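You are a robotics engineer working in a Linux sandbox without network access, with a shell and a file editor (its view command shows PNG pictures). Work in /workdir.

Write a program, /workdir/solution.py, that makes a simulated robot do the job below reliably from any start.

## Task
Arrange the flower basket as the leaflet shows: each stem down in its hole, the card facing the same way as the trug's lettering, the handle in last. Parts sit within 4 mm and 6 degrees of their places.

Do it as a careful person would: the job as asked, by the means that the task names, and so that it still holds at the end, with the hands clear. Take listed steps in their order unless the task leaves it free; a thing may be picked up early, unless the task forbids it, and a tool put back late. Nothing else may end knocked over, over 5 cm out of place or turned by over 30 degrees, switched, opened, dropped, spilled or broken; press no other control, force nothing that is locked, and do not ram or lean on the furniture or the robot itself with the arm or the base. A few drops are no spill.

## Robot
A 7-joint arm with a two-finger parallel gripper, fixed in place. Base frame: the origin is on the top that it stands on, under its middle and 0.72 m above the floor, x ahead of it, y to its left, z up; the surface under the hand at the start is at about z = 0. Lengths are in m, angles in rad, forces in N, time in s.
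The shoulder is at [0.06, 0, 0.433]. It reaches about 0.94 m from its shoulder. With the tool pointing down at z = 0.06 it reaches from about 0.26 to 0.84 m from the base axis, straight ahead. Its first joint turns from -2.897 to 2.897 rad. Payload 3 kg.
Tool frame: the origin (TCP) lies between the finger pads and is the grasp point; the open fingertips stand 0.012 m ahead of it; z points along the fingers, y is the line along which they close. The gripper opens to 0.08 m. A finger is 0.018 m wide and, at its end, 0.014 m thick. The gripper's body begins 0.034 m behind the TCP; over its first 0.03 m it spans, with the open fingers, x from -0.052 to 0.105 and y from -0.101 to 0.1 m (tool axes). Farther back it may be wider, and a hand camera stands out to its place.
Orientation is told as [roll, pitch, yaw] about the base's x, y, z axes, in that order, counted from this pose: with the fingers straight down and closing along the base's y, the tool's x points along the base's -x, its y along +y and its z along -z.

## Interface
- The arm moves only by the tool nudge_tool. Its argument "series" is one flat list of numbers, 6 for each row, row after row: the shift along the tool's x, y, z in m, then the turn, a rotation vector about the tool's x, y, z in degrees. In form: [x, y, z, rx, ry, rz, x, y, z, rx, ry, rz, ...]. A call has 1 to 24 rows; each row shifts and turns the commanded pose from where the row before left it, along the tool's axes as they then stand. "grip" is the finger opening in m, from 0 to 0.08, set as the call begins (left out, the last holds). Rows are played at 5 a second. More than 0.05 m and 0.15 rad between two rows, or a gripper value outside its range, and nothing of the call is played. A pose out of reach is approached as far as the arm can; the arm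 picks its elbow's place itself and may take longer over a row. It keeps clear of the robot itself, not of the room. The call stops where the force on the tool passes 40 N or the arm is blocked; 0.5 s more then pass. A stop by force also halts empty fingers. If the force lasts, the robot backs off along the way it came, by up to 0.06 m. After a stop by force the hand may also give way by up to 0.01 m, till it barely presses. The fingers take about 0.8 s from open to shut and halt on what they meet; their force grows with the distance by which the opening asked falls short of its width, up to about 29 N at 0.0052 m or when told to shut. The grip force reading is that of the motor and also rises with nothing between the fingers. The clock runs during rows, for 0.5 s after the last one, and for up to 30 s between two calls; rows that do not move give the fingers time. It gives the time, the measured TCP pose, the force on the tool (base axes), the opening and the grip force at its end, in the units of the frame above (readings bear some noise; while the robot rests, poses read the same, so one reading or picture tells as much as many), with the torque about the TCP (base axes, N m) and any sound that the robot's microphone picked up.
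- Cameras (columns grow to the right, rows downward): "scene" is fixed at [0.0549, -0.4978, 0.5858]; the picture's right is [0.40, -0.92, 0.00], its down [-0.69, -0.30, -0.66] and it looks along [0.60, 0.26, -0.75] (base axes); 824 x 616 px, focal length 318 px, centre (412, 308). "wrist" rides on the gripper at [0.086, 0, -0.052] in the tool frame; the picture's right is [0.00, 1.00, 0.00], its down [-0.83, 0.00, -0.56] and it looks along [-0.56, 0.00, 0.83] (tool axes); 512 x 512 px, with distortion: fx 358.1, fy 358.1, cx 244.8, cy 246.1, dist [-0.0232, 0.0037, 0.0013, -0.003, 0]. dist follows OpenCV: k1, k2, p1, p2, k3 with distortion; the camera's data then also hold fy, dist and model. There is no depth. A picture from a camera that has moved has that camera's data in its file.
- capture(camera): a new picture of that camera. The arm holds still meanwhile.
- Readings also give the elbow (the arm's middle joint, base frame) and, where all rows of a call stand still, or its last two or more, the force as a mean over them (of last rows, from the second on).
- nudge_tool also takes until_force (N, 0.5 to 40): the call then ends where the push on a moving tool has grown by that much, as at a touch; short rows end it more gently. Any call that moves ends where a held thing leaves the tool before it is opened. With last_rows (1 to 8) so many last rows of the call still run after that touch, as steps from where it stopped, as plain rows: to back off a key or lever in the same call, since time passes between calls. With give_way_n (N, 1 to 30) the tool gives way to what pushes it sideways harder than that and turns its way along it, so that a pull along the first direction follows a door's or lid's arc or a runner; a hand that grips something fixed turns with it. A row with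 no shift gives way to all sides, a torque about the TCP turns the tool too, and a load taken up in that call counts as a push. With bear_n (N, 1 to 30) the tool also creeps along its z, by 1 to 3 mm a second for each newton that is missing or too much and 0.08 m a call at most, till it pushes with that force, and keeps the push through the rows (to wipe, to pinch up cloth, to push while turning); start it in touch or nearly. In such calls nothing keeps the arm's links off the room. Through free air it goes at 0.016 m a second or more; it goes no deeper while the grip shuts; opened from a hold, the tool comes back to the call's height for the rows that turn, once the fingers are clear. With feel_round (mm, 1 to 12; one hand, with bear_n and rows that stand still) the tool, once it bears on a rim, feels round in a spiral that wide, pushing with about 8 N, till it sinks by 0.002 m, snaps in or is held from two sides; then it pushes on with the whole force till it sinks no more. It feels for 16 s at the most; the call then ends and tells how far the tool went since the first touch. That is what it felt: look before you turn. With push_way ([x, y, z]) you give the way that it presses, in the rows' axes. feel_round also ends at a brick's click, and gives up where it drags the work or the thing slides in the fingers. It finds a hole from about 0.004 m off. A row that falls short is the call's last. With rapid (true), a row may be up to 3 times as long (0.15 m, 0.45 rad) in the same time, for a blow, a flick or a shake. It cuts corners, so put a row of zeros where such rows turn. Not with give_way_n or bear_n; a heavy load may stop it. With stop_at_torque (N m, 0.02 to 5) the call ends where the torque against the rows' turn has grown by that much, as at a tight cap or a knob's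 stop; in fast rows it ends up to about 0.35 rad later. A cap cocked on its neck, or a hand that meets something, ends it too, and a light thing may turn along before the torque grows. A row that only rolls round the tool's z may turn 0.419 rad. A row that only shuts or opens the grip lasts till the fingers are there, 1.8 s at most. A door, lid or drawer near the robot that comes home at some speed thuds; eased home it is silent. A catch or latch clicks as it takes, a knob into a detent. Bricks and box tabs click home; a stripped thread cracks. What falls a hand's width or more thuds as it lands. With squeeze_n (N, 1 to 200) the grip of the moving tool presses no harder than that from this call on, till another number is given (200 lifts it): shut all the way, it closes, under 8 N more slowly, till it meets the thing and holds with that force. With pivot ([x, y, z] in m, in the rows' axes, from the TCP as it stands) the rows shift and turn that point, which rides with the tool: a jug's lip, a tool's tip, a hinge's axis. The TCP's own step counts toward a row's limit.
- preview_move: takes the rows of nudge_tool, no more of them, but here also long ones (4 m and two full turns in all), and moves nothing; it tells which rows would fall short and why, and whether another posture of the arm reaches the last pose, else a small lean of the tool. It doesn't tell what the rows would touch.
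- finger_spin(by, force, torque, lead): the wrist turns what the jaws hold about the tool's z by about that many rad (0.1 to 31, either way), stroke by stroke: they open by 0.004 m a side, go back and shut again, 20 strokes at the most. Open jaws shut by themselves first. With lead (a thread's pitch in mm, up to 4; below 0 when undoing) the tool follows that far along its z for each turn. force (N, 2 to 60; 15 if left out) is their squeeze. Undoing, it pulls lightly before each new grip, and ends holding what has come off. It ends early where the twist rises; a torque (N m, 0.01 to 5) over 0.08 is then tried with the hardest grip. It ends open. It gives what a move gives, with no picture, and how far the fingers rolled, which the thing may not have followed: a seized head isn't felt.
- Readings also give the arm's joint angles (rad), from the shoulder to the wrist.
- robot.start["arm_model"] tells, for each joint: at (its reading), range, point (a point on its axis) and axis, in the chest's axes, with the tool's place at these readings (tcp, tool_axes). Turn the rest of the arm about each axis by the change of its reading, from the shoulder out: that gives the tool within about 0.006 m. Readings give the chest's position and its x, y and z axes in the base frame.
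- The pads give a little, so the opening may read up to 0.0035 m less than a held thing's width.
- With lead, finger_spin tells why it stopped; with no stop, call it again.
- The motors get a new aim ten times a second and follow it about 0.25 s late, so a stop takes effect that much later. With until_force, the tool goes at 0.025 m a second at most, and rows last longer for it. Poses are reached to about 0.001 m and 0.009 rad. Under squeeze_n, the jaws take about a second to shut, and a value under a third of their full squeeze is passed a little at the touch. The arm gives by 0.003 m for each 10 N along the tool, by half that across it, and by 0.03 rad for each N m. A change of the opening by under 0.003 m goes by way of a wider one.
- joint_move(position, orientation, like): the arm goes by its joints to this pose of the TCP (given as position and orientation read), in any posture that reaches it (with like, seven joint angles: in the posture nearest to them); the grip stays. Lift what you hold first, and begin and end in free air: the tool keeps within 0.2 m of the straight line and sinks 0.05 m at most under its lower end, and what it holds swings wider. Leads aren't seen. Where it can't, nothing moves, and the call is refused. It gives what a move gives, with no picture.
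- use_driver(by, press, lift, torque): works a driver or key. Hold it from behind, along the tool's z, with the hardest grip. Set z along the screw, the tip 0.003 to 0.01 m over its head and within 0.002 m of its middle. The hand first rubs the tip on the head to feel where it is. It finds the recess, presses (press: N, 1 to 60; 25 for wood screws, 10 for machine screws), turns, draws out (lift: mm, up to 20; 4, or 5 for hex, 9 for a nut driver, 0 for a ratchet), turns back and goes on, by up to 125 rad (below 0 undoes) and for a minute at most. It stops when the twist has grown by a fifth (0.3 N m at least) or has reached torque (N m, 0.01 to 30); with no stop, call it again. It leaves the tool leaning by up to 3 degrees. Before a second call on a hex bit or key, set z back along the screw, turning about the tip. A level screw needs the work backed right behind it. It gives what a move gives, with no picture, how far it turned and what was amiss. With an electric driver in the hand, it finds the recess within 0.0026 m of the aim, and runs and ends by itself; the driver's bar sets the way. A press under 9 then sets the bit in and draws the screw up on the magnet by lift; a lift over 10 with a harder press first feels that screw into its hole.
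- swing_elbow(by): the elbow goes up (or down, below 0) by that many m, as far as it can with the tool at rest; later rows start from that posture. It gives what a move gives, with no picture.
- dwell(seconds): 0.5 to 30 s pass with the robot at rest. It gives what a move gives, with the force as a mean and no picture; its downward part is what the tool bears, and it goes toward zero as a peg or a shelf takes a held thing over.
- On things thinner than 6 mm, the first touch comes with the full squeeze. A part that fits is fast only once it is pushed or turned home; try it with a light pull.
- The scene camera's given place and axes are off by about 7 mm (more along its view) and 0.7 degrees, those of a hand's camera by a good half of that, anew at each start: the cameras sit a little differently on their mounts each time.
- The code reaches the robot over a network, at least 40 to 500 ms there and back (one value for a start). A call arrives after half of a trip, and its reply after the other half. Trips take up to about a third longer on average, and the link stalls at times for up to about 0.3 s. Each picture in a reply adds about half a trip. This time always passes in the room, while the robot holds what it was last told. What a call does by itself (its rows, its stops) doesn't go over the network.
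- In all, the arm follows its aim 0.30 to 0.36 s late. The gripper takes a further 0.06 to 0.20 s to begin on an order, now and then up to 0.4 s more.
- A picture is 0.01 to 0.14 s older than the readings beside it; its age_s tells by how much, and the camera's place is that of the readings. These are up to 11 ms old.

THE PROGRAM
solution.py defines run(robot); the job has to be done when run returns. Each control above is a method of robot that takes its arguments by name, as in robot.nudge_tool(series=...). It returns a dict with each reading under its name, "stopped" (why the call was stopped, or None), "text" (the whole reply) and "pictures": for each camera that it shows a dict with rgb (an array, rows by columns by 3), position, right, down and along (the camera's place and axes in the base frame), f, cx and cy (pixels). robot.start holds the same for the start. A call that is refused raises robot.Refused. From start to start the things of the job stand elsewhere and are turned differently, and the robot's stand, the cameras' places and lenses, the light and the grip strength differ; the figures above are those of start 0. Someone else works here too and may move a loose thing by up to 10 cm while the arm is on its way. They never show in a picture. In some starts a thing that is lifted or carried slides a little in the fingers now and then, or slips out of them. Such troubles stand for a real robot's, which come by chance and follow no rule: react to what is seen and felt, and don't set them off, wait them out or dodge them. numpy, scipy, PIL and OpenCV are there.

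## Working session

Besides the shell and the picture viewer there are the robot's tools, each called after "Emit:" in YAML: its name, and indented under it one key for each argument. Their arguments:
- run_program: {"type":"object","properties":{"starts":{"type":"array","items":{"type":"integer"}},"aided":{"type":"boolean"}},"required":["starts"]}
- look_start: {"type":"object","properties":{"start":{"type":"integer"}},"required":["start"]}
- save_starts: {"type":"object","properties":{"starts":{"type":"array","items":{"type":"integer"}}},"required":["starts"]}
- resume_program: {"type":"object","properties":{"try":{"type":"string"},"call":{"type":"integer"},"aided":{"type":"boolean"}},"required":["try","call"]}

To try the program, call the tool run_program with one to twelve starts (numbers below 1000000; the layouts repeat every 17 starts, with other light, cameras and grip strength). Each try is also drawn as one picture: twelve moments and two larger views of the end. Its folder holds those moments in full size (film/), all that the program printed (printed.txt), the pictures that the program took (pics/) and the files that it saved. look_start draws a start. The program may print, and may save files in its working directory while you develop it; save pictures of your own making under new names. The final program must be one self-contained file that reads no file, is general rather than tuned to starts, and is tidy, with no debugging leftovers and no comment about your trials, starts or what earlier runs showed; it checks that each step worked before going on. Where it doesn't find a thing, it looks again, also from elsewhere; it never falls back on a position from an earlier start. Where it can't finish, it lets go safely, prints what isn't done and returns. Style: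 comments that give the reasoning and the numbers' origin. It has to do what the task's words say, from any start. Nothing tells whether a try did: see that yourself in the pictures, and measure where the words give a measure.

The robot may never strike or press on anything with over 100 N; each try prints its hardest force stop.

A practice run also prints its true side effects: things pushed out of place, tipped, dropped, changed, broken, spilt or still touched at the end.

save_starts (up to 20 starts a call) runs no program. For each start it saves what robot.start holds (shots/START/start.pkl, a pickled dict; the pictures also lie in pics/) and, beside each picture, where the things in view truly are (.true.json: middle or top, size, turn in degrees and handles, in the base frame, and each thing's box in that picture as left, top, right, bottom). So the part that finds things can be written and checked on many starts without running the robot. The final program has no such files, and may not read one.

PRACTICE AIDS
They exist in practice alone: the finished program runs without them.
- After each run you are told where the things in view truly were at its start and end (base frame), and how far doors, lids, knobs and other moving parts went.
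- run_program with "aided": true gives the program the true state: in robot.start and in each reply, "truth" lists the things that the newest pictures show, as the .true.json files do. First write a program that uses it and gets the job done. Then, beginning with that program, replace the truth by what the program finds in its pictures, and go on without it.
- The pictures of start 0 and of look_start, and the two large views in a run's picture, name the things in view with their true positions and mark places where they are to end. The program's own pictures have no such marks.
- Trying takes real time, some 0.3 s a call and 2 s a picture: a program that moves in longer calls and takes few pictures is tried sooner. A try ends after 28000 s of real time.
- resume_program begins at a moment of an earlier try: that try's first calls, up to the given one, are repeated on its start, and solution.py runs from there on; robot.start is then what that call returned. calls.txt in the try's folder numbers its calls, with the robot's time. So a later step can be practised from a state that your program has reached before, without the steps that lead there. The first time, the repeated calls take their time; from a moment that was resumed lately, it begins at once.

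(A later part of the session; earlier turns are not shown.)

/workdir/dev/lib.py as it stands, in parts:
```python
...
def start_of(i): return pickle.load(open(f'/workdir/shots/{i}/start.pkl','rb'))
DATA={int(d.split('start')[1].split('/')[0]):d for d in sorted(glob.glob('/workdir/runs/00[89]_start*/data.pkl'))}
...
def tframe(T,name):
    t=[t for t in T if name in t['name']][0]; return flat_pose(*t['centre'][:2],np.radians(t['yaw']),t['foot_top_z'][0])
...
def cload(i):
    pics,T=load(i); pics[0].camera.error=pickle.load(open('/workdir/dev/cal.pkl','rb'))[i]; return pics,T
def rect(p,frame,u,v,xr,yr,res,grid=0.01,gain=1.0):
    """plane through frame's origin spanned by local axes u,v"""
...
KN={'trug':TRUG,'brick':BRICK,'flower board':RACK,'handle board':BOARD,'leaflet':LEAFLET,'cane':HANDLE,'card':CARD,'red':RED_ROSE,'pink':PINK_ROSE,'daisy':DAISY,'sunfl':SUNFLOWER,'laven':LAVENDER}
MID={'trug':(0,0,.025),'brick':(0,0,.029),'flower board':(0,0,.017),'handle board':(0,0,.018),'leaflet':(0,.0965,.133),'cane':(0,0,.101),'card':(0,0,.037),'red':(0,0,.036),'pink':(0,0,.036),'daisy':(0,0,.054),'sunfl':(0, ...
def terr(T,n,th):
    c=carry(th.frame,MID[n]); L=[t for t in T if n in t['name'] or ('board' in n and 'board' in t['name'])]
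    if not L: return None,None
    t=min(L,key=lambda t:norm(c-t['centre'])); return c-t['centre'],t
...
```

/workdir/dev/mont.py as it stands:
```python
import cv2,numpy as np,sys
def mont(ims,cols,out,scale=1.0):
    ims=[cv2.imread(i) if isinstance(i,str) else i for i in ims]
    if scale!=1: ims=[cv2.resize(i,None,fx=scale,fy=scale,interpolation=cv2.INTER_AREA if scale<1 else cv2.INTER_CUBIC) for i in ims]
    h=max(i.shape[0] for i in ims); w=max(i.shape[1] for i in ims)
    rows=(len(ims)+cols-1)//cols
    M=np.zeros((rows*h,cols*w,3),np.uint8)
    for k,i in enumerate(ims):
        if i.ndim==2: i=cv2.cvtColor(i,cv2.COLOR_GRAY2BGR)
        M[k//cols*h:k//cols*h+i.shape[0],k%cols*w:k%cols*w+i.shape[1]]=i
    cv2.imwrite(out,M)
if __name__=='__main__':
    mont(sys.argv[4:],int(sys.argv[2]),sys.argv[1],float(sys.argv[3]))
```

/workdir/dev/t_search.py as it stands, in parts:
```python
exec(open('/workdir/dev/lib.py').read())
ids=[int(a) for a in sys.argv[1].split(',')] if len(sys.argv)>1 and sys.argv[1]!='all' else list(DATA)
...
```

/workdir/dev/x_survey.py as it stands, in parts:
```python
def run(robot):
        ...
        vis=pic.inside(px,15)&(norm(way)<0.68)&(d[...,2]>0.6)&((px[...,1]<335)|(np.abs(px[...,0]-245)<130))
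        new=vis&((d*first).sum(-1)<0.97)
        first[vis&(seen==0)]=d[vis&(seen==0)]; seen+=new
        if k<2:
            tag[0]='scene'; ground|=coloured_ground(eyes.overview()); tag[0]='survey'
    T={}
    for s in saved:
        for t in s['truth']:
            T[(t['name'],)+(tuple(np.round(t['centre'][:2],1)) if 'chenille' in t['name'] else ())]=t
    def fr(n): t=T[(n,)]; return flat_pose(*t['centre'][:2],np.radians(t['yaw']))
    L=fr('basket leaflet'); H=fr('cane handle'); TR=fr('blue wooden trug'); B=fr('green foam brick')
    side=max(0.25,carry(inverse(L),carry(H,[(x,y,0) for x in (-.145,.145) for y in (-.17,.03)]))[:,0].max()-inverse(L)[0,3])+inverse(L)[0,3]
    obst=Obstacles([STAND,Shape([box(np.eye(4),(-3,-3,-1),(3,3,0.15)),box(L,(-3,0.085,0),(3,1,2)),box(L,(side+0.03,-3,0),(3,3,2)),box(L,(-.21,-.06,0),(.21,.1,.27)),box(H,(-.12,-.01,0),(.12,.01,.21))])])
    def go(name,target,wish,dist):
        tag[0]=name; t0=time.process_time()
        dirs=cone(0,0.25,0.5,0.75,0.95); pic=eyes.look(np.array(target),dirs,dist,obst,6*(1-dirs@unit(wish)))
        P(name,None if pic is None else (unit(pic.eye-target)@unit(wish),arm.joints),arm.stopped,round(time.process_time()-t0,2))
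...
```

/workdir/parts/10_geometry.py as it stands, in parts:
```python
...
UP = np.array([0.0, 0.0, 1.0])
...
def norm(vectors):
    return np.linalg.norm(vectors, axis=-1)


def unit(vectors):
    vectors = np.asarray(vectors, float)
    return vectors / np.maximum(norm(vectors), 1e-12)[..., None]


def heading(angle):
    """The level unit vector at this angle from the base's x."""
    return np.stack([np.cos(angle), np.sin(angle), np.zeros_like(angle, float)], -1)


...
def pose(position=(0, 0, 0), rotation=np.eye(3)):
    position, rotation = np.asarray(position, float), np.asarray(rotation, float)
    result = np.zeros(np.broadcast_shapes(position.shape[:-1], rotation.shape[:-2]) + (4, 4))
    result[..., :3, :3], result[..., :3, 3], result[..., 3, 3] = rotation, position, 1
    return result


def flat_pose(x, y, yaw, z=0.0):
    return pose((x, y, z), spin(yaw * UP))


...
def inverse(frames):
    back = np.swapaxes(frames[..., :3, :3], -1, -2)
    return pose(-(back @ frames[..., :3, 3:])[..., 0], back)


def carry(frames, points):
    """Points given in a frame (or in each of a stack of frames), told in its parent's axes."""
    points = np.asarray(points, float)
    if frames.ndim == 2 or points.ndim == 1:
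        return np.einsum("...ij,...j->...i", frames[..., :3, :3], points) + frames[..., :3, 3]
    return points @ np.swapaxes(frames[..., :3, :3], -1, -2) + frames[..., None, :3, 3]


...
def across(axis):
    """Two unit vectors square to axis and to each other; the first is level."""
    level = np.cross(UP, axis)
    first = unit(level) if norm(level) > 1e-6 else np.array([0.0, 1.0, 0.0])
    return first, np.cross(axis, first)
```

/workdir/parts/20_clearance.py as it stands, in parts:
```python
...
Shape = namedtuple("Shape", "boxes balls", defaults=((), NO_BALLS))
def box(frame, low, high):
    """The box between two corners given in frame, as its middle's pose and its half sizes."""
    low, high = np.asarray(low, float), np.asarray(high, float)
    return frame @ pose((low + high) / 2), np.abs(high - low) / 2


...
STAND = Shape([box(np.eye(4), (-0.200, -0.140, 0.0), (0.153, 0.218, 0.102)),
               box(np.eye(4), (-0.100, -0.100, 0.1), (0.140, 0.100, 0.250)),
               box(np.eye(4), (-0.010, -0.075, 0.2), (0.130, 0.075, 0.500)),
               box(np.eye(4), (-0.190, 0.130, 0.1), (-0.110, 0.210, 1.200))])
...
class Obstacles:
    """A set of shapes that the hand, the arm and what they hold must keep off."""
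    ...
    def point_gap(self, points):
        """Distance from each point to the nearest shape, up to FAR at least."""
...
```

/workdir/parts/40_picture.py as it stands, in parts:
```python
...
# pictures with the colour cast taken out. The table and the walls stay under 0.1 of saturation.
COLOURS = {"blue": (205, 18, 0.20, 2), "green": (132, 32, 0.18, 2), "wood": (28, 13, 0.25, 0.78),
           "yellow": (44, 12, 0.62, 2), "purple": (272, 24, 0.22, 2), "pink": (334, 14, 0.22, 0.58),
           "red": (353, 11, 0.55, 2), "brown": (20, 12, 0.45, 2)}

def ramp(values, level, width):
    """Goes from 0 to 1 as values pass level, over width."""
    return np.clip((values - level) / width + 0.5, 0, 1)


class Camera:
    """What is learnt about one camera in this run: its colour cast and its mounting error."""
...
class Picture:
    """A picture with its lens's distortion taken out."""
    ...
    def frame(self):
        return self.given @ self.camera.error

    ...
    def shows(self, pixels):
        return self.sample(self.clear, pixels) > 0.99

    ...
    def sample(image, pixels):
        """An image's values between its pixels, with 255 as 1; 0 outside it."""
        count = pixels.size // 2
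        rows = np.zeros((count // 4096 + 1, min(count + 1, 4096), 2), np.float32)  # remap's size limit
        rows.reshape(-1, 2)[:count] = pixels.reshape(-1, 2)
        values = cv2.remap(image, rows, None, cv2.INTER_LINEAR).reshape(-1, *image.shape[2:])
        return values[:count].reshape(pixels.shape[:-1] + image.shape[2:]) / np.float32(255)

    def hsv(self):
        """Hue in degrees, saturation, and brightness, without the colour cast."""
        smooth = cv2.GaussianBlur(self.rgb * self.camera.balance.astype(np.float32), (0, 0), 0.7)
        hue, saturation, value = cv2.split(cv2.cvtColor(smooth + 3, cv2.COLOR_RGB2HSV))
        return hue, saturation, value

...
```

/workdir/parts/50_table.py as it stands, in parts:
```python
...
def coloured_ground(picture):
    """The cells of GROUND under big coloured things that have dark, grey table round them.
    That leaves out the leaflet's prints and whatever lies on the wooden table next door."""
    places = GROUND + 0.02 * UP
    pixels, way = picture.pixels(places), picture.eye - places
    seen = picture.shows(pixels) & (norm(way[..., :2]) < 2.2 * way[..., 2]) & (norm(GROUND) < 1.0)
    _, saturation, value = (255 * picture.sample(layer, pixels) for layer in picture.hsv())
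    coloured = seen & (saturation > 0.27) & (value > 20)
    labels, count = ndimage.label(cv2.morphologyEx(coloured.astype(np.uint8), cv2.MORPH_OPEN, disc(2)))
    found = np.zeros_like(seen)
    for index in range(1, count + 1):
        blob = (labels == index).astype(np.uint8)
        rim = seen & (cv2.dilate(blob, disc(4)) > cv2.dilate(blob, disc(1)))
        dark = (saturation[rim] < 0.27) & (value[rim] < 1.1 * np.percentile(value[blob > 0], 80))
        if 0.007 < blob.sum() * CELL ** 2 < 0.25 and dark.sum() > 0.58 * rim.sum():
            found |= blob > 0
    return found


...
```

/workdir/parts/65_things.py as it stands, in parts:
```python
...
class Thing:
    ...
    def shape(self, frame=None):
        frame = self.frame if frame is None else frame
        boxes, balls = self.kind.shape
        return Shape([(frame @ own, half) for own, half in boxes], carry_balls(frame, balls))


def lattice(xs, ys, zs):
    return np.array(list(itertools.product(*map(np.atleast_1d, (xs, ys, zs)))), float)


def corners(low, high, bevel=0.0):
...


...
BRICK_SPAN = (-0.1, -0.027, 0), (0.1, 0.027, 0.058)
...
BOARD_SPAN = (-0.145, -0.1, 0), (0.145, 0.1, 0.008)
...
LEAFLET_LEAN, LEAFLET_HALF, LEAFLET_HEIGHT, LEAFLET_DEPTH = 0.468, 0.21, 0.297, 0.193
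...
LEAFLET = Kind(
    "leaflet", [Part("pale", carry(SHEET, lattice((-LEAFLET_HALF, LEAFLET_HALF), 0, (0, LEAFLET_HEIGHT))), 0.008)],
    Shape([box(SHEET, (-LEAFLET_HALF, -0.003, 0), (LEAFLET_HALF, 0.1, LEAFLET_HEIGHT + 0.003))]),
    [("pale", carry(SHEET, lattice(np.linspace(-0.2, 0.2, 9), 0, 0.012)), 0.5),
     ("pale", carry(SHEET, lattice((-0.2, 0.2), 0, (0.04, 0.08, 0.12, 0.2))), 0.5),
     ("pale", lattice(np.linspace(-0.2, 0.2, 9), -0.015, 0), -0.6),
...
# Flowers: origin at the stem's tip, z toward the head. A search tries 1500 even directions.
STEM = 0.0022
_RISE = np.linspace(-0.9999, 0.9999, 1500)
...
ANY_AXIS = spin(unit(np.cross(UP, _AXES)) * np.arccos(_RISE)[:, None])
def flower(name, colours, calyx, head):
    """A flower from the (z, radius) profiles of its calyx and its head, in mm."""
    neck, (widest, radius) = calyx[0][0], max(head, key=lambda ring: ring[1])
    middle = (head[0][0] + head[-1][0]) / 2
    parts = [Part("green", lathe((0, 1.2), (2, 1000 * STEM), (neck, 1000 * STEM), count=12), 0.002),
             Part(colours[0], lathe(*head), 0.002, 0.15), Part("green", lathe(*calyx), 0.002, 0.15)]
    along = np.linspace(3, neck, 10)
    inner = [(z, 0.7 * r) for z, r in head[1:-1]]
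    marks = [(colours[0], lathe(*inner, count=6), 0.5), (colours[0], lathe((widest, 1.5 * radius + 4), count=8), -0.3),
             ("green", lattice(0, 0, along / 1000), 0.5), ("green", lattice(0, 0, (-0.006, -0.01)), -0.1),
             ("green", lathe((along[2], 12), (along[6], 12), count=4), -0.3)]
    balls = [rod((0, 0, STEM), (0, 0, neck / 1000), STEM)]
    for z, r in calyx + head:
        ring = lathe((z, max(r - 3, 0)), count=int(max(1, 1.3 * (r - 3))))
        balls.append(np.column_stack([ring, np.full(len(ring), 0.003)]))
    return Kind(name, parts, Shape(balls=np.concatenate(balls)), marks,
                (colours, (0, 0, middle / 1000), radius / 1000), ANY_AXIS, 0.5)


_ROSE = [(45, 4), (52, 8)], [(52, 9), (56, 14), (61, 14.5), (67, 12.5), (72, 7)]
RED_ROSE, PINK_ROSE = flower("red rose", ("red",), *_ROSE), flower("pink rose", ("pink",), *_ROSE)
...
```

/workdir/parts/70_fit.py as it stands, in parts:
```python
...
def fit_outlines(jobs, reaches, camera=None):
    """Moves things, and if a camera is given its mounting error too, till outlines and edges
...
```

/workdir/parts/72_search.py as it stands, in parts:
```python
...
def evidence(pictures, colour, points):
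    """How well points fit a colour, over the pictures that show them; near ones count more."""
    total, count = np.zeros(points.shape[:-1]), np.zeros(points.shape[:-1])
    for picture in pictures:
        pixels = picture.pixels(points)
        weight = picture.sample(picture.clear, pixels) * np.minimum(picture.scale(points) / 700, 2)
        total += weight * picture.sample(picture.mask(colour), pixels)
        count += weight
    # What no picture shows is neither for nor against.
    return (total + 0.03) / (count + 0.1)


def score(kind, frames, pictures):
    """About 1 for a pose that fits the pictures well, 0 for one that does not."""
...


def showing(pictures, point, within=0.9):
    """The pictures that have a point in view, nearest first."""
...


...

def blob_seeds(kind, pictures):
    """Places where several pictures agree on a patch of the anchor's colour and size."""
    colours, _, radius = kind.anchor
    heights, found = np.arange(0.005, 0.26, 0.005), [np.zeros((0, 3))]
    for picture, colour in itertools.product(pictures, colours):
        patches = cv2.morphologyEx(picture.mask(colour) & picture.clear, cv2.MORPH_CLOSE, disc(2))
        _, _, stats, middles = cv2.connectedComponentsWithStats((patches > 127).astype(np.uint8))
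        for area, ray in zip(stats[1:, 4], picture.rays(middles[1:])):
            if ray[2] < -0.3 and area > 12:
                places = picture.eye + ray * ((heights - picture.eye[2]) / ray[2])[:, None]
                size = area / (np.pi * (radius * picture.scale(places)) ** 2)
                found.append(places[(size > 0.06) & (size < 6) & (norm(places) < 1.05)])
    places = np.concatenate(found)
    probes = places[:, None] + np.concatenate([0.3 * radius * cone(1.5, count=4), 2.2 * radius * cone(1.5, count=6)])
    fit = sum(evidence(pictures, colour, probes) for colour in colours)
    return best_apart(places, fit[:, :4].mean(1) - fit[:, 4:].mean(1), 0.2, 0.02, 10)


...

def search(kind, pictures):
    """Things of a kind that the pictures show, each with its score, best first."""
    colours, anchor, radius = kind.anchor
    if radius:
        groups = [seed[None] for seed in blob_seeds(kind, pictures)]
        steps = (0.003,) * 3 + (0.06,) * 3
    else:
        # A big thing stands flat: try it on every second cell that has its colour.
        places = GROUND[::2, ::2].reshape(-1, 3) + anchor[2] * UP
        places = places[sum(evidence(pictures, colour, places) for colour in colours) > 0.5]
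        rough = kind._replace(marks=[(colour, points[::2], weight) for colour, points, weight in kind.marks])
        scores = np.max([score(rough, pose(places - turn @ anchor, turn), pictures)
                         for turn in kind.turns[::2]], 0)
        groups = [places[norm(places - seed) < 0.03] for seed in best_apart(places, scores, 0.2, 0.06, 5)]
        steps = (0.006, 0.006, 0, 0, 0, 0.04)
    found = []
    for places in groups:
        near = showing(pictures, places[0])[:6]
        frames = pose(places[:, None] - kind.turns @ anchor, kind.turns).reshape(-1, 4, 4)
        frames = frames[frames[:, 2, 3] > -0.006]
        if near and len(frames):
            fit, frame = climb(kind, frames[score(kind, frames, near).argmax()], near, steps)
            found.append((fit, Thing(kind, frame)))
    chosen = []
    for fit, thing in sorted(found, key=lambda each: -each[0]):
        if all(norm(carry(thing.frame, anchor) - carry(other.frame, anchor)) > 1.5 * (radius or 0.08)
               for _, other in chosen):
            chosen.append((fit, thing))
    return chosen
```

View /workdir/tmp/m.png

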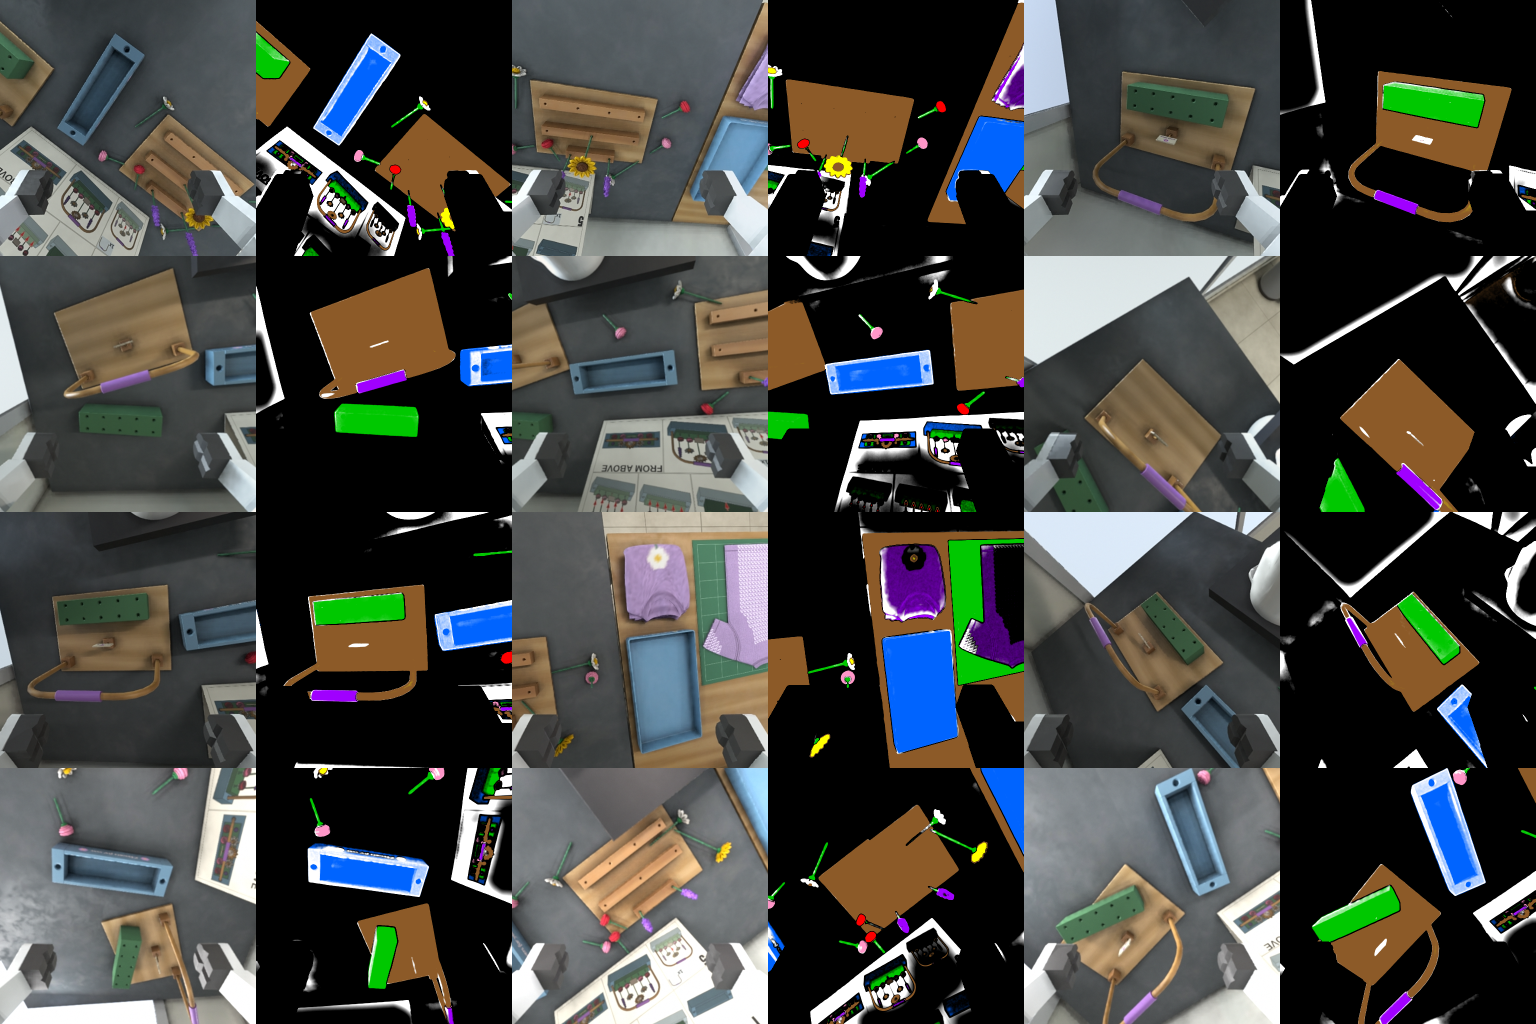

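```bash
cd /workdir; python3 - <<'E'
p='/workdir/parts/40_picture.py'
s=open(p).read()
s=s.replace('''COLOURS = {"blue": (205, 18, 0.20, 2), "green": (132, 32, 0.18, 2), "wood": (28, 13, 0.25, 0.78),
           "yellow": (44, 12, 0.62, 2), "purple": (272, 24, 0.22, 2), "pink": (334, 14, 0.22, 0.58),
           "red": (353, 11, 0.55, 2), "brown": (20, 12, 0.45, 2)}''','''COLOURS = {"blue": (205, 18, 0.16, 2), "green": (120, 66, 0.05, 2), "wood": (28, 13, 0.25, 0.78),
           "yellow": (44, 12, 0.62, 2), "purple": (272, 24, 0.20, 2), "pink": (334, 14, 0.20, 0.58),
           "red": (353, 11, 0.55, 2)}''')
a=s.index('    def hsv(')
s=s[:a]+'''    def balanced(self):
        """The picture without its colour cast, smoothed just enough to quiet the grain."""
        return cv2.GaussianBlur(self.rgb * self.camera.balance.astype(np.float32), (0, 0), 0.7) + 3

    def mask(self, colour):
        """How well each pixel fits a colour, from 0 to 255."""
        if not self.masks:
            rgb = self.balanced()
            hue, saturation, value = cv2.split(cv2.cvtColor(rgb, cv2.COLOR_RGB2HSV))
            fits = {name: ramp(-np.abs((hue - middle + 180) % 360 - 180), -off, 6)
                    * ramp(saturation, least, 0.1) * ramp(-saturation, -most, 0.1)
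                    for name, (middle, off, least, most) in COLOURS.items()}
            # A thin stem blurs into its ground. Grey, wood and the trug's blue all have their
            # green halfway between their red and blue, so any more than that is the stem's.
            fits["green"] *= ramp(1 - (rgb[..., 0] + rgb[..., 2]) / (2 * rgb[..., 1]), 0.11, 0.1)
            # The light varies more than twofold over the table, so paper and petals are told by
            # being greyish and brighter than what is round them, or by lying on wood.
            around = cv2.blur(cv2.erode(cv2.blur(value, (7, 7)), np.ones((15, 15))), (51, 51))
            bright = ramp(value / around + 0.5 * cv2.blur(fits["wood"], (41, 41)), 1.5, 0.3)
            fits["pale"] = bright * ramp(-saturation, -0.3, 0.08) * (1 - fits["blue"]) * (1 - fits["green"])
            self.masks = {name: (255 * fit).astype(np.uint8) for name, fit in fits.items()}
        return self.masks[colour]
'''
open(p,'w').write(s)
p='/workdir/parts/50_table.py'
s=open(p).read(); s=s.replace("(255 * picture.sample(layer, pixels) for layer in picture.hsv())","cv2.split(cv2.cvtColor(255 * picture.sample(picture.balanced(), pixels), cv2.COLOR_RGB2HSV))"); open(p,'w').write(s)
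E
cat > dev/t_prof.py <<'E'
exec(open('/workdir/dev/lib.py').read())
FREE=(0.01,0.01,0.01,0.2,0.2,1e-4)
acc={}; keep={}
for i in DATA:
    pics,T=cload(i)
    for t in T:
        n=[k for k in ('red ','pink','daisy','sunfl','laven') if k in t['name'] and 'chenille' in t['name']]
        if not n: continue
        n=n[0].strip(); K=KN[n]; c=np.array(t['centre'])
        near=[p for p in showing(pics,c,0.5)]
        if len(near)<2: continue
        near=near[:5]
        if t['tilt']<30 or t['tilt']>170: ax=[UP if t['tilt']<30 else -UP]
        else: ax=[s*heading(np.radians(t['yaw']+90))*np.sin(np.radians(t['tilt']))+UP*np.cos(np.radians(t['tilt'])) for s in (-1,1)]
        fr=np.array([pose(c-a*MID[n][2],np.column_stack([*across(a),a])) for a in ax])
        sc=score(K,fr,near); th=Thing(K,fr[sc.argmax()]); f0=th.frame
        q=fit_outlines([(th,near,FREE)],(0.005,0.003,0.002,0.001,0.001))[0]
        e=carry(inverse(f0),carry(th.frame,MID[n]))-MID[n]
        keep.setdefault(n,[]).append([sc.max(),q,*e*1000,np.degrees(np.arccos(np.clip(th.frame[2,2],-1,1)))-t['tilt']])
        for p in near:
            v=unit(p.eye-c); a=th.frame[:3,2]
            if abs(v@a)<(0.3 if n!='laven' else 0.65) and norm(p.eye-c)<0.4:
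                u=unit(np.cross(a,v)); F=pose(th.frame[:3,3]+a*e[2]*-1,np.column_stack([a,u,np.cross(a,u)]))
                im=rect(p,F,(1,0,0),(0,1,0),(-0.01,0.155),(-0.032,0.032),0.0002,grid=0).astype(float)
                acc.setdefault(n,[]).append(im/np.median(im)*70)
ims=[]
for n,v in acc.items():
    k=np.array(keep[n]); print(n,len(k),len(v),'min score %.2f'%k[:,0].min(),'mean',k.mean(0).round(2),'sd',k.std(0).round(2))
    im=np.clip(np.median(v+[x[::-1] for x in v],0),0,255).astype(np.uint8)
    for x in range(0,155,10):
        cv2.putText(im,str(x),((x+10)*5-8,10),0,0.35,(0,255,255))
        for y in range(-30,31,10): cv2.circle(im,((x+10)*5,(32-y)*5),1,(0,255,255))
    ims.append(im)
mont(ims,2,'/workdir/tmp/m.png')
E
python3 dev/t_prof.py
```

```text
pink 27 58 min score 0.14 mean [ 0.77  0.75  0.01 -0.13  1.13 -0.05] sd [0.13 0.09 0.6  0.65 0.59 1.32]
red 28 50 min score 0.17 mean [ 0.79  0.73 -0.1  -0.24  0.84 -0.26] sd [0.14 0.08 0.41 1.32 0.7  1.07]
daisy 28 53 min score 0.15 mean [ 0.67  0.69  0.2  -0.17 -0.55 -0.02] sd [0.18 0.13 0.69 0.79 0.66 1.25]
sunfl 14 22 min score 0.07 mean [ 0.72  0.6   0.37 -2.61 -0.85  2.67] sd [0.19 0.1  0.75 9.95 2.1  7.06]
laven 28 7 min score 0.46 mean [ 0.68  0.53  0.11  0.12 -2.84  0.11] sd [0.05 0.07 0.62 0.63 3.21 0.39]/workdir/dev/t_prof.py:25: RuntimeWarning: divide by zero encountered in divide
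  acc.setdefault(n,[]).append(im/np.median(im)*70)
/workdir/dev/t_prof.py:25: RuntimeWarning: invalid value encountered in divide
  acc.setdefault(n,[]).append(im/np.median(im)*70)
/workdir/dev/t_prof.py:29: RuntimeWarning: invalid value encountered in cast
  im=np.clip(np.median(v+[x[::-1] for x in v],0),0,255).astype(np.uint8)
```

View /workdir/tmp/m.png

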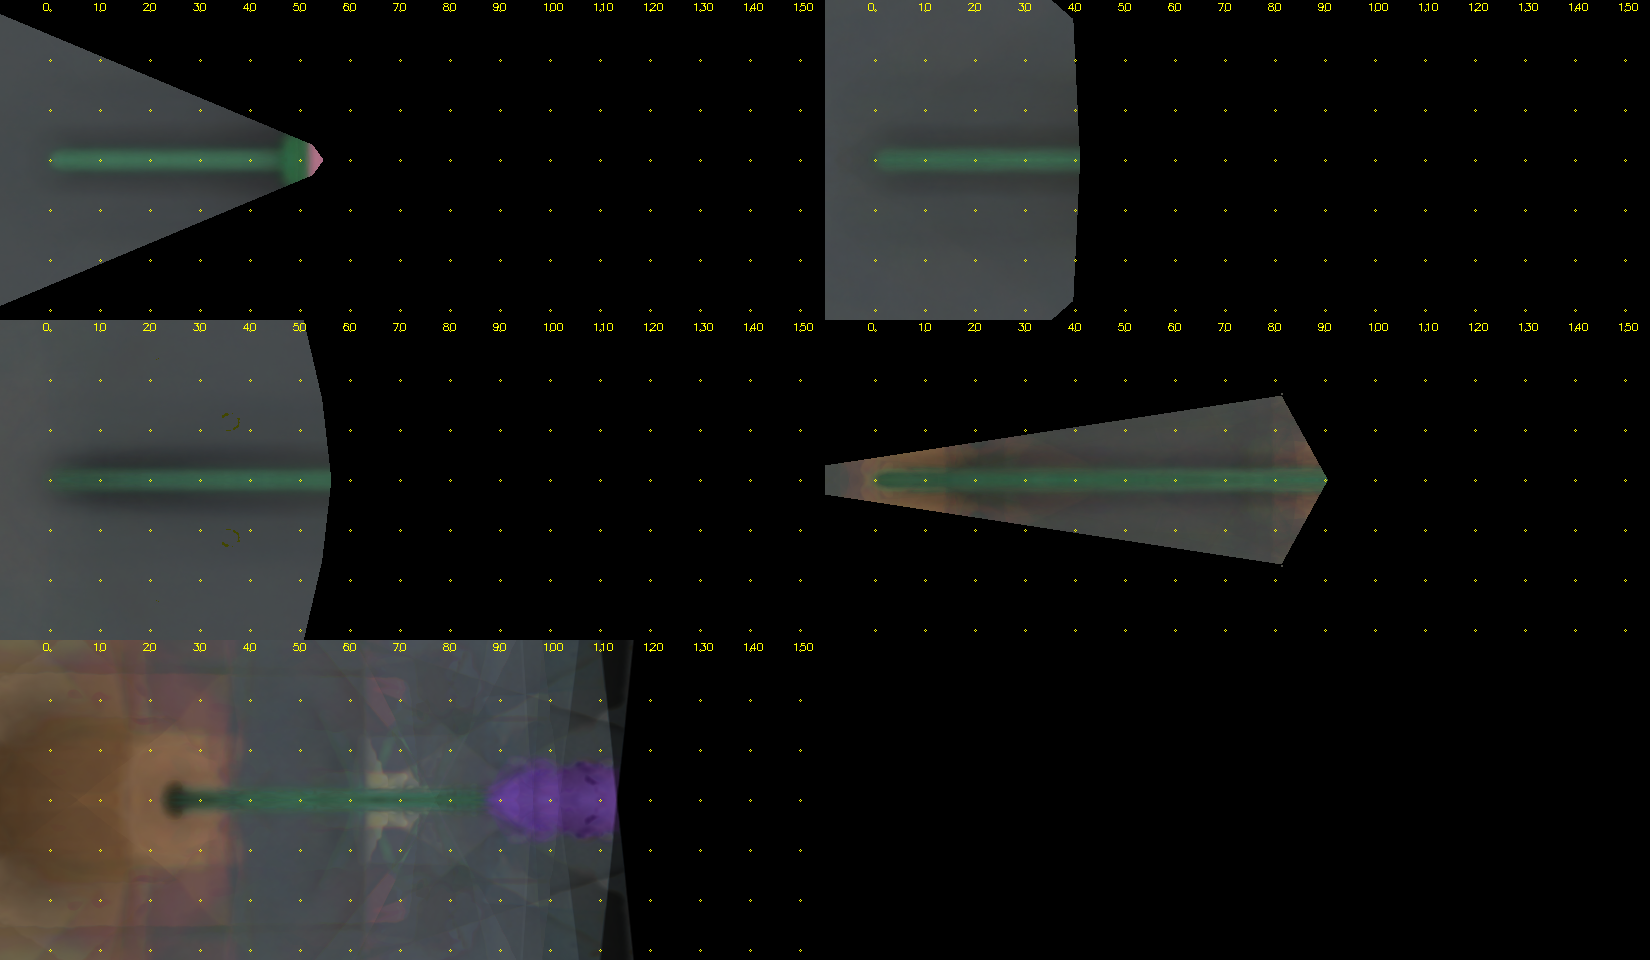

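```bash
cd /workdir; sed -i 's/and norm(p.eye-c)<0.4:/and norm(p.eye-c)<0.42 and sc.max()>0.55 and q>0.5 and p.shows(p.pixels(carry(th.frame,lattice((-.03,.03),(-.03,.03),(-.01,.155))))).all():/' dev/t_prof.py; sed -i "s/mont(ims,2,'\/workdir\/tmp\/m.png')/mont([np.vstack([ims[0][:,:480],ims[1][:,:480]]),np.vstack([ims[2][:,345:],ims[3][:,345:]]),ims[4][:,345:]],3,'\/workdir\/tmp\/m.png')/" dev/t_prof.py; python3 dev/t_prof.py | cut -c1-20
```

```text
pink 27 28 min score
red 28 32 min score 
daisy 28 27 min scor
sunfl 14 8 min scoreTraceback (most recent call last):
  File "/workdir/dev/t_prof.py", line 34, in <module>
    mont([np.vstack([ims[0][:,:480],ims[1][:,:480]]),np.vstack([ims[2][:,345:],ims[3][:,345:]]),ims[4][:,345:]],3,'/workdir/tmp/m.png')
                                                                                                ~~~^^^
IndexError: list index out of range
```

View /workdir/tmp/m.png

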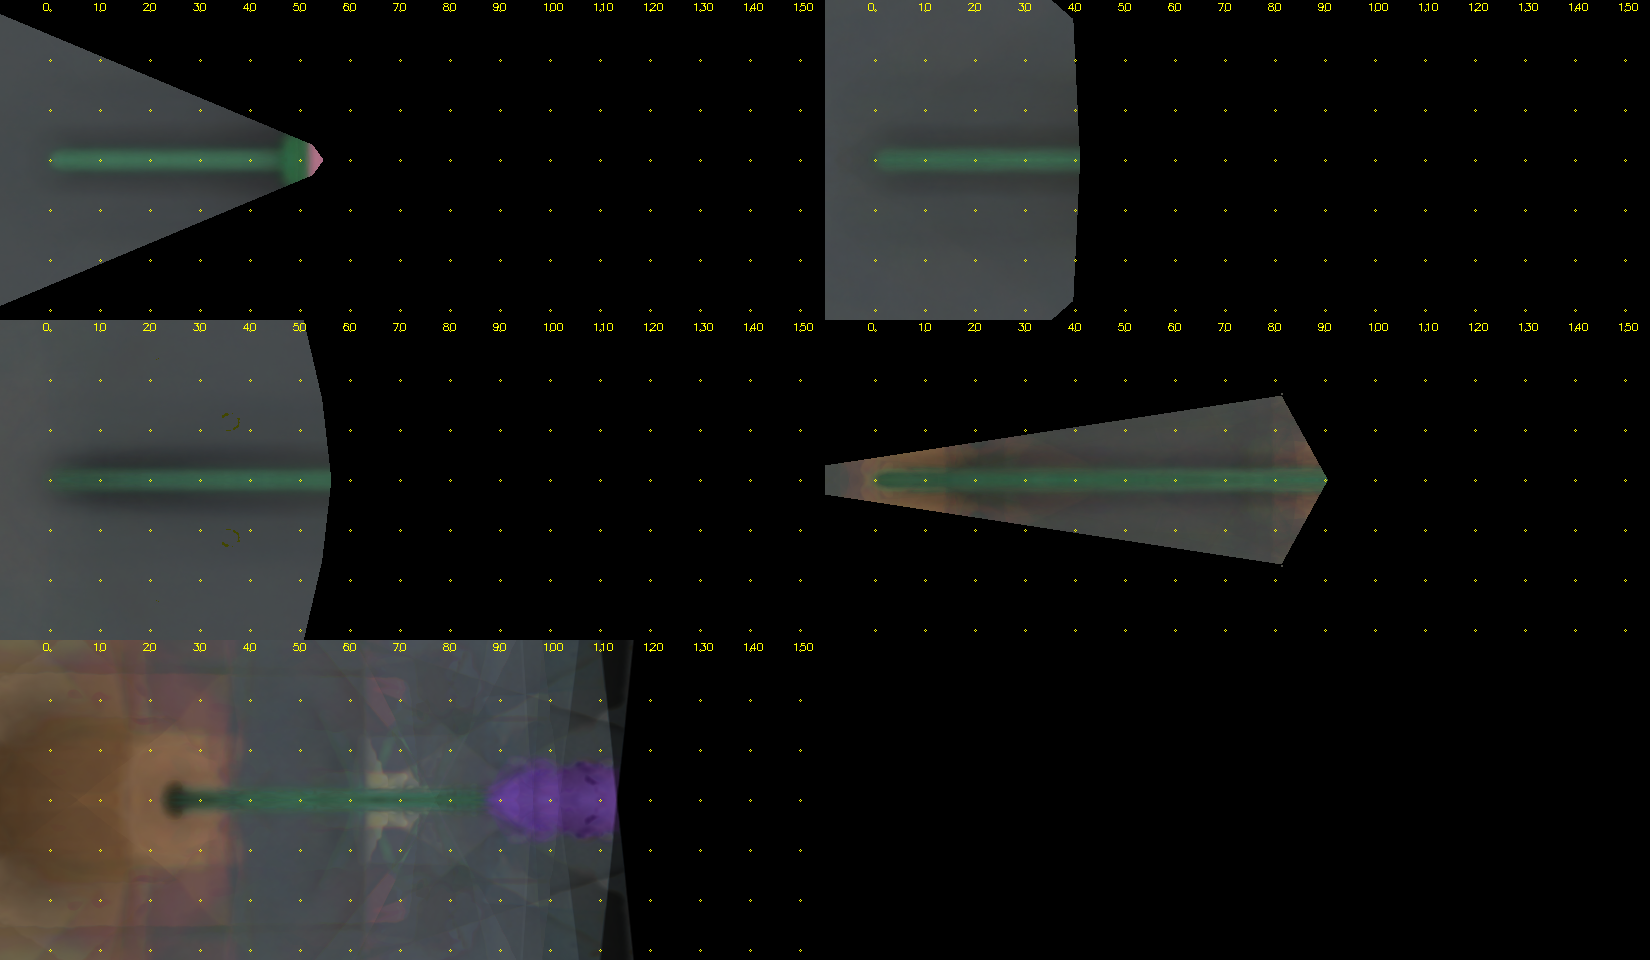

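```bash
cd /workdir; sed -i "s/,ims\[4\]\[:,345:\]\],3/],2/" dev/t_prof.py; python3 dev/t_prof.py >/dev/null && echo ok
```

```text
ok
```

View /workdir/tmp/m.png

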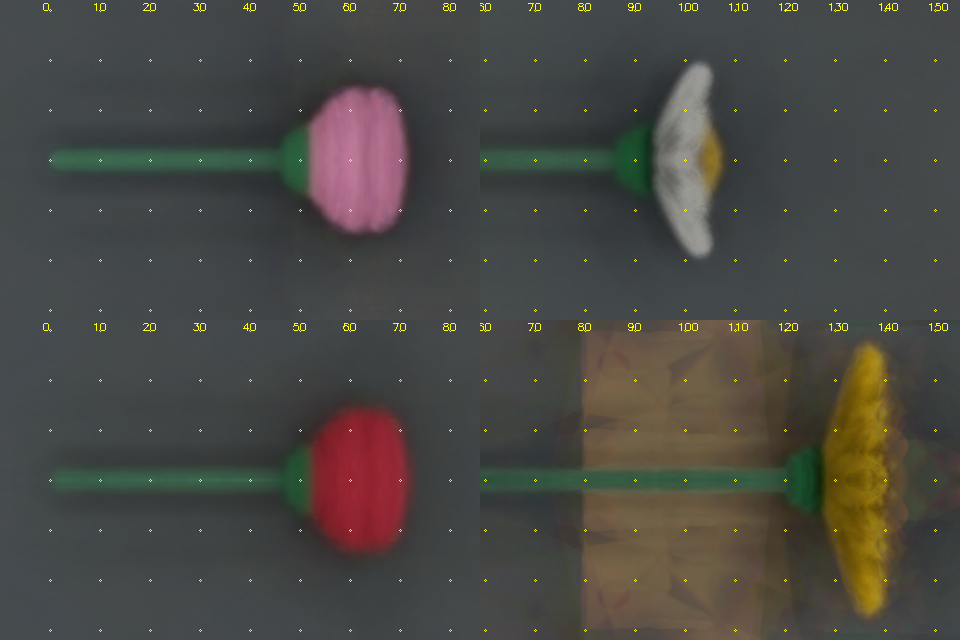

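```bash
cd /workdir; python3 - <<'E'
p='/workdir/parts/65_things.py'
s=open(p).read()
a=s.index('_ROSE = ['); 
s=s[:a]+'''_ROSE = [(46.5, 4), (51, 7)], [(52.5, 8), (56, 12), (60, 14.5), (66, 14.5), (70, 11), (71.7, 4)]
RED_ROSE, PINK_ROSE = flower("red rose", ("red",), *_ROSE), flower("pink rose", ("pink",), *_ROSE)
DAISY = flower("daisy", ("pale", "yellow"), [(86.5, 4.5), (93, 7)], [(94, 5), (97, 13), (102, 19.5), (105, 18)])
SUNFLOWER = flower("sunflower", ("yellow",), [(120.5, 4.5), (127, 7)], [(128, 7), (131, 17), (136, 27), (139, 26)])
LAVENDER = flower("lavender", ("purple",), [(86, 2.1), (88, 2.5)],
                  [(88, 3), (95, 8), (103, 8), (112, 8), (121, 7.5), (130, 7), (138, 6), (145, 3)])
STANDING = (0.02, 0.02, 1e-5, 1e-5, 1e-5, 0.2)
'''
s=s.replace("STEM = 0.0022","STEM = 0.0021")
s=s.replace('''    inner = [(z, 0.7 * r) for z, r in head[1:-1]]
''','''    inner = [(z, 0.7 * r) for z, r in head[1:] if r > 0.6 * radius]
''')
s=s.replace("(colours, (0, 0, middle / 1000), radius / 1000), ANY_AXIS, 0.5)","(colours, (0, 0, middle / 1000), max(radius, 14) / 1000), ANY_AXIS, 0.5)")
open(p,'w').write(s)
p='/workdir/parts/72_search.py'
s=open(p).read()
s=s.replace("def blob_seeds(kind, pictures):","def blob_seeds(kind, pictures, possible):").replace("def search(kind, pictures):","def search(kind, pictures, possible):").replace("blob_seeds(kind, pictures)]","blob_seeds(kind, pictures, possible)]")
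s=s.replace('''                found.append(places[(size > 0.06) & (size < 6) & (norm(places) < 1.05)])
    places = np.concatenate(found)
''','''                found.append(places[(size > 0.04) & (size < 5)])
    places = np.concatenate(found)
    places = places[possible(places)]
''')
s=s.replace('''        places = places[sum(evidence''','''        places = places[possible(places)]
        places = places[sum(evidence''')
s=s.replace("return (total + 0.03) / (count + 0.1)","return (total + 0.05) / (count + 0.25)").replace("    # What no picture shows is neither for nor against.\n","    # What one picture alone shows is less sure than what several agree on.\n")
open(p,'w').write(s)
E
cat > parts/75_room.py <<'E'


# ---------------------------------------------------------------------------------------------
# The room: the walls, and the table next door.
# ---------------------------------------------------------------------------------------------

SKEW = 0.07  # rad by which the leaflet may stand askew of the walls


def beyond(frame, half, height):
    """All that lies past a line along frame's x, on its +y side. The line's direction is unsure,
    so it bends inward from half a length either side of the origin."""
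    return [box(frame @ flat_pose(side * half, 0, -side * SKEW), (-3, 0, -1), (3, 1, height))
            for side in (-1, 1)]


def table_side(pictures, frame, first):
    """Walks outward along frame's y, from first on, till the table's grey ends or no picture shows
    more of it. Returns how far that is, and whether something coloured lies beyond."""
    offsets = np.arange(first - 0.02, first + 0.9, 0.01)
    places = carry(frame, lattice(np.linspace(-0.3, 0.3, 31), offsets, 0)).reshape(31, -1, 3)
    steps, tints, count = (np.zeros((31, len(offsets) - 4)) for _ in range(3))
    for picture in pictures:
        pixels = picture.pixels(places)
        shades, seen = np.log(picture.sample(picture.balanced(), pixels) + 1e-3), picture.shows(pixels)
        both = seen[:, 4:] & seen[:, :-4]
        steps += both * np.abs(shades[:, 4:] - shades[:, :-4]).max(-1)
        tints += both * np.ptp(shades[:, 4:], axis=-1)
        count += both
    # Over 40 mm the table's own shade changes by under 10 %, at its edge by 25 % and more.
    edge, shown = steps > 0.2 * count + 1e-9, (count > 0).sum(0)
    ends = (edge.sum(0) > 0.6 * shown) | (shown < 8)
    end = ends.argmax() if ends.any() else len(ends) - 1
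    coloured = (tints > 0.3 * count + 1e-9)[:, end:end + 5].sum() > 0.4 * shown[end:end + 5].sum()
    return offsets[end + 2], coloured


def room(leaflet, inside, pictures):
    """The leaflet stands against the back wall. Past each side of the table there is either
    another wall or, if it is coloured, a table with things up to 60 mm high on it."""
    boxes = beyond(leaflet @ pose((0, LEAFLET_DEPTH, 0)), 0.1, 2)
    for side in (-1, 1):
        frame = leaflet @ flat_pose(0, -0.15, side * np.pi / 2)
        first = carry(inverse(frame), inside)[:, 1].max()
        offset, coloured = table_side(pictures, frame, first + 0.01)
        boxes += beyond(frame @ pose((0, offset, 0)), 0.1, 0.06 if coloured else 2)
    return Shape(boxes)
E
cat > dev/t_search.py <<'E'
exec(open('/workdir/dev/lib.py').read())
ids=[int(a) for a in sys.argv[1].split(',')] if len(sys.argv)>1 and sys.argv[1]!='all' else list(DATA)
names=sys.argv[2].split(',') if len(sys.argv)>2 else [n for n in KN if n!='handle board']
res={}
for i in ids:
    pics,T=cload(i); S=[]
    for p in pics:
        if p.tag in('survey','trug') and all(norm(p.eye-q.eye)>0.05 for q in S): S.append(p)
    L=tframe(T,'leaflet')@pose((0,-0.0965,0)); leaf=Thing(LEAFLET,L)
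    ins=np.concatenate([carry(tframe(T,'flower board'),corners(*BOARD_SPAN)),carry(tframe(T,'cane')@pose((0,-0.07,0)),corners(*BOARD_SPAN)),carry(tframe(T,'brick'),corners(*BRICK_SPAN))])
    sc=Picture(start_of(i)['pictures']['scene'],Camera())
    W=room(L,ins,S+[sc]); O=Obstacles([W,STAND,leaf.shape()])
    line='%2d(%d)'%(i,len(S)); tt=[]
    if 'room' in names:
        for b in W.boxes[2::2]:
            f=inverse(L)@b[0]; print(i,'x %.2f'%carry(f,(0,-0.5,0))[0],'h %.2f'%(2*b[1][2]-1),end=' | ')
        x=carry(inverse(L),ins)[:,0]; print('things %.2f %.2f'%(x.min(),x.max()),'base %.2f'%inverse(L)[0,3]); continue
    for n in names:
        poss=(lambda P:(norm(P)<1.05)) if n=='leaflet' else (lambda P:(O.point_gap(P)>0.005)&(norm(P)<1.05))
        t0=time.time(); F=search(KN[n],S,poss); tt.append(time.time()-t0); res[i,n]=F
        cnt=2 if n in('red','pink','daisy','laven','flower board') else 1
        line+='|'+n[:2]
        for fit,th in F[:cnt+1]:
            e,t=terr(T,n,th); d=999 if e is None else norm(e)*1000
            line+=' %d'%(100*fit)+('/%d'%d if d<30 else 'x')
    print(line,' %.1fs'%sum(tt),flush=True)
E
python3 dev/t_search.py all room; python3 dev/t_search.py all
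```

```text
0 x 0.71 h 2.00 | 0 x -0.35 h 2.00 | things -0.34 0.54 base -0.34
4 x 0.70 h 2.00 | 4 x -0.35 h 2.00 | things -0.34 0.61 base -0.34
6 x 0.74 h 2.00 | 6 x -0.45 h 0.06 | things -0.33 0.62 base 0.39
1 x 0.71 h 2.00 | 1 x -0.48 h 0.06 | things -0.34 0.62 base -0.14
10 x 0.71 h 2.00 | 10 x -0.48 h 0.06 | things -0.34 0.61 base -0.34
12 x 0.72 h 2.00 | 12 x -0.47 h 0.06 | things -0.34 0.61 base 0.18
14 x 0.56 h 2.00 | 14 x -0.49 h 0.06 | things -0.34 0.54 base 0.36
15 x 0.69 h 2.00 | 15 x -0.50 h 0.06 | things -0.36 0.56 base 0.45
2 x 0.70 h 2.00 | 2 x -0.47 h 0.06 | things -0.34 0.56 base 0.26
3 x 0.64 h 2.00 | 3 x -0.54 h 0.06 | things -0.41 0.56 base 0.38
5 x 0.71 h 2.00 | 5 x -0.48 h 0.06 | things -0.32 0.57 base 0.44
7 x 0.71 h 2.00 | 7 x -0.48 h 0.06 | things -0.37 0.60 base 0.26
8 x 0.73 h 2.00 | 8 x -0.49 h 0.06 | things -0.35 0.59 base 0.36
9 x 0.65 h 2.00 | 9 x -0.54 h 0.06 | things -0.42 0.55 base 0.35
 0(14)|tr 97/5 44x|br 90/8|fl 88/7 60/9|le 60/6 29x|ca 86/2 79x|ca 71x 68x|re 79/2 68/2 38x|pi 87/4 81/4 76/5|da 72/2 67/1 55x|su 47x 36x|la 68x 67x 66/4  8.3s
 4(10)|tr 97/3|br 86/18 15x|fl 92/9 77/10|le 79/6 29x|ca 89/4 63x|ca 65x 51x|re 87/3 79/2 74/7|pi 87/2 84/3 74/12|da 85/3 67/3 44x|su 75/3 39x|la 74/5 73/7 44x  8.1s
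 6(9)|tr 95/7 38x|br 94/3 22x|fl 92/6 73/8|le 71/6 38x|ca 67/11 67x|ca 73x 71x|re 86/3 80/3 67x|pi 89/1 79/2 72x|da 83/3 80/1 80/21|su 87/0 56x|la 69/0 66/3 51x  6.7s
 1(11)|tr 94/8 43x|br 88/9|fl 81/9 78/10|le 78/3 51x|ca 89/5 47x|ca 109/3 86x|re 86/0 76/2 59x|pi 82/1 72/2 70x|da 78/1 52x 50x|su 84/0 47x|la 70/3 67/3 67x  8.0s
10(9)|tr 95/0 35x|br 87/15|fl 90/5 72/3|le 73/5 33x|ca 80/5 78x|ca 83x 80x|re 83/1 79/1 58x|pi 79/2 78/0 66/7|da 73/11 71/2 50x|su 74/3 56x|la 64/0 64/17 47x  7.4s
12(11)|tr 97/4|br 90/8|fl 89/7 89/7|le 77/3 46x|ca 86/6 50x|ca 75x 64x|re 90/1 66x 65/2|pi 86/1 62/3 56x|da 72/2 69x 46x|su 75/1 71x|la 74x 63/5 60/1  7.9s
14(9)|tr 97/9|br 85/12 25x|fl 90/4 84/1|le 74/7 40x|ca 84/17 77x|ca 109/4 103x|re 90/1 83/13 79x|pi 84/5 80x 78x|da 73/2 50x 48x|su 63x 51x|la 77x 75x 72x  6.1s
15(9)|tr 97/4|br 90/8 31x|fl 90/8 61/6|le 70/1 46x|ca 88/7 57x|ca 86x 67x|re 84/2 83/1 69x|pi 80/2 68/2 57x|da 82/1 75/0 45x|su 86/2 64/18|la 72/11 67/3 65/9  7.2s
 2(10)|tr 97/6|br 93/10 19x|fl 82/12 80/7|le 71/4 44x|ca 88/4 64x|ca 83x 81x|re 90/1 76/1 62x|pi 80/4 67x 62x|da 74/8 73/1 43x|su 72/1 68/18|la 75x 74x 72x  6.6s
 3(10)|tr 97/2 45x|br 79/9|fl 89/9 73/12|le 59/7 37x|ca 68x 67x|ca 74x 68x|re 87/1 81/1 56x|pi 86/2 80/4 47x|da 80/0 72/1 52x|su 85/1 57x|la 73/15 72x 71x  7.9s
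 5(11)|tr 96/7 45x|br 91/12 40x|fl 89/1 76/6|le 66/7 47x|ca 87/5 50x|ca 75x 74x|re 83/2 80/3 65x|pi 84/2 81/2 66x|da 87/2 84/3 68/5|su 61x 59x|la 68/1 67x 56/14  6.7s
 7(11)|tr 95/8|br 88/9|fl 90/8 81/8|le 73/1 43x|ca 87/2 54x|ca 70x 60x|re 85/1 78/2 69x|pi 87/2 86/2 76x|da 85/1 81/1 62x|su 88/0 71x|la 79x 79x 71/3  7.3s
 8(10)|tr 97/1|br 88/12|fl 85/9 80/3|le 78/5 30x|ca 86/11 66x|ca 111/3 64x|re 84/4 82/4 75/3|pi 80/1 77/2 76x|da 83/1 65x 60/5|su 80/1 47x|la 66/3 49/10 42x  7.6s
 9(10)|tr 95/5|br 91/9 35x|fl 90/10 86/4|le 70/5 37x|ca 89/6 57x|ca 112/4 71x|re 86/1 82/1 55x|pi 84/2 70/5 66/1|da 85/0 46x 42x|su 86/2 52x|la 75/3 69/4 63/26  8.0s
```

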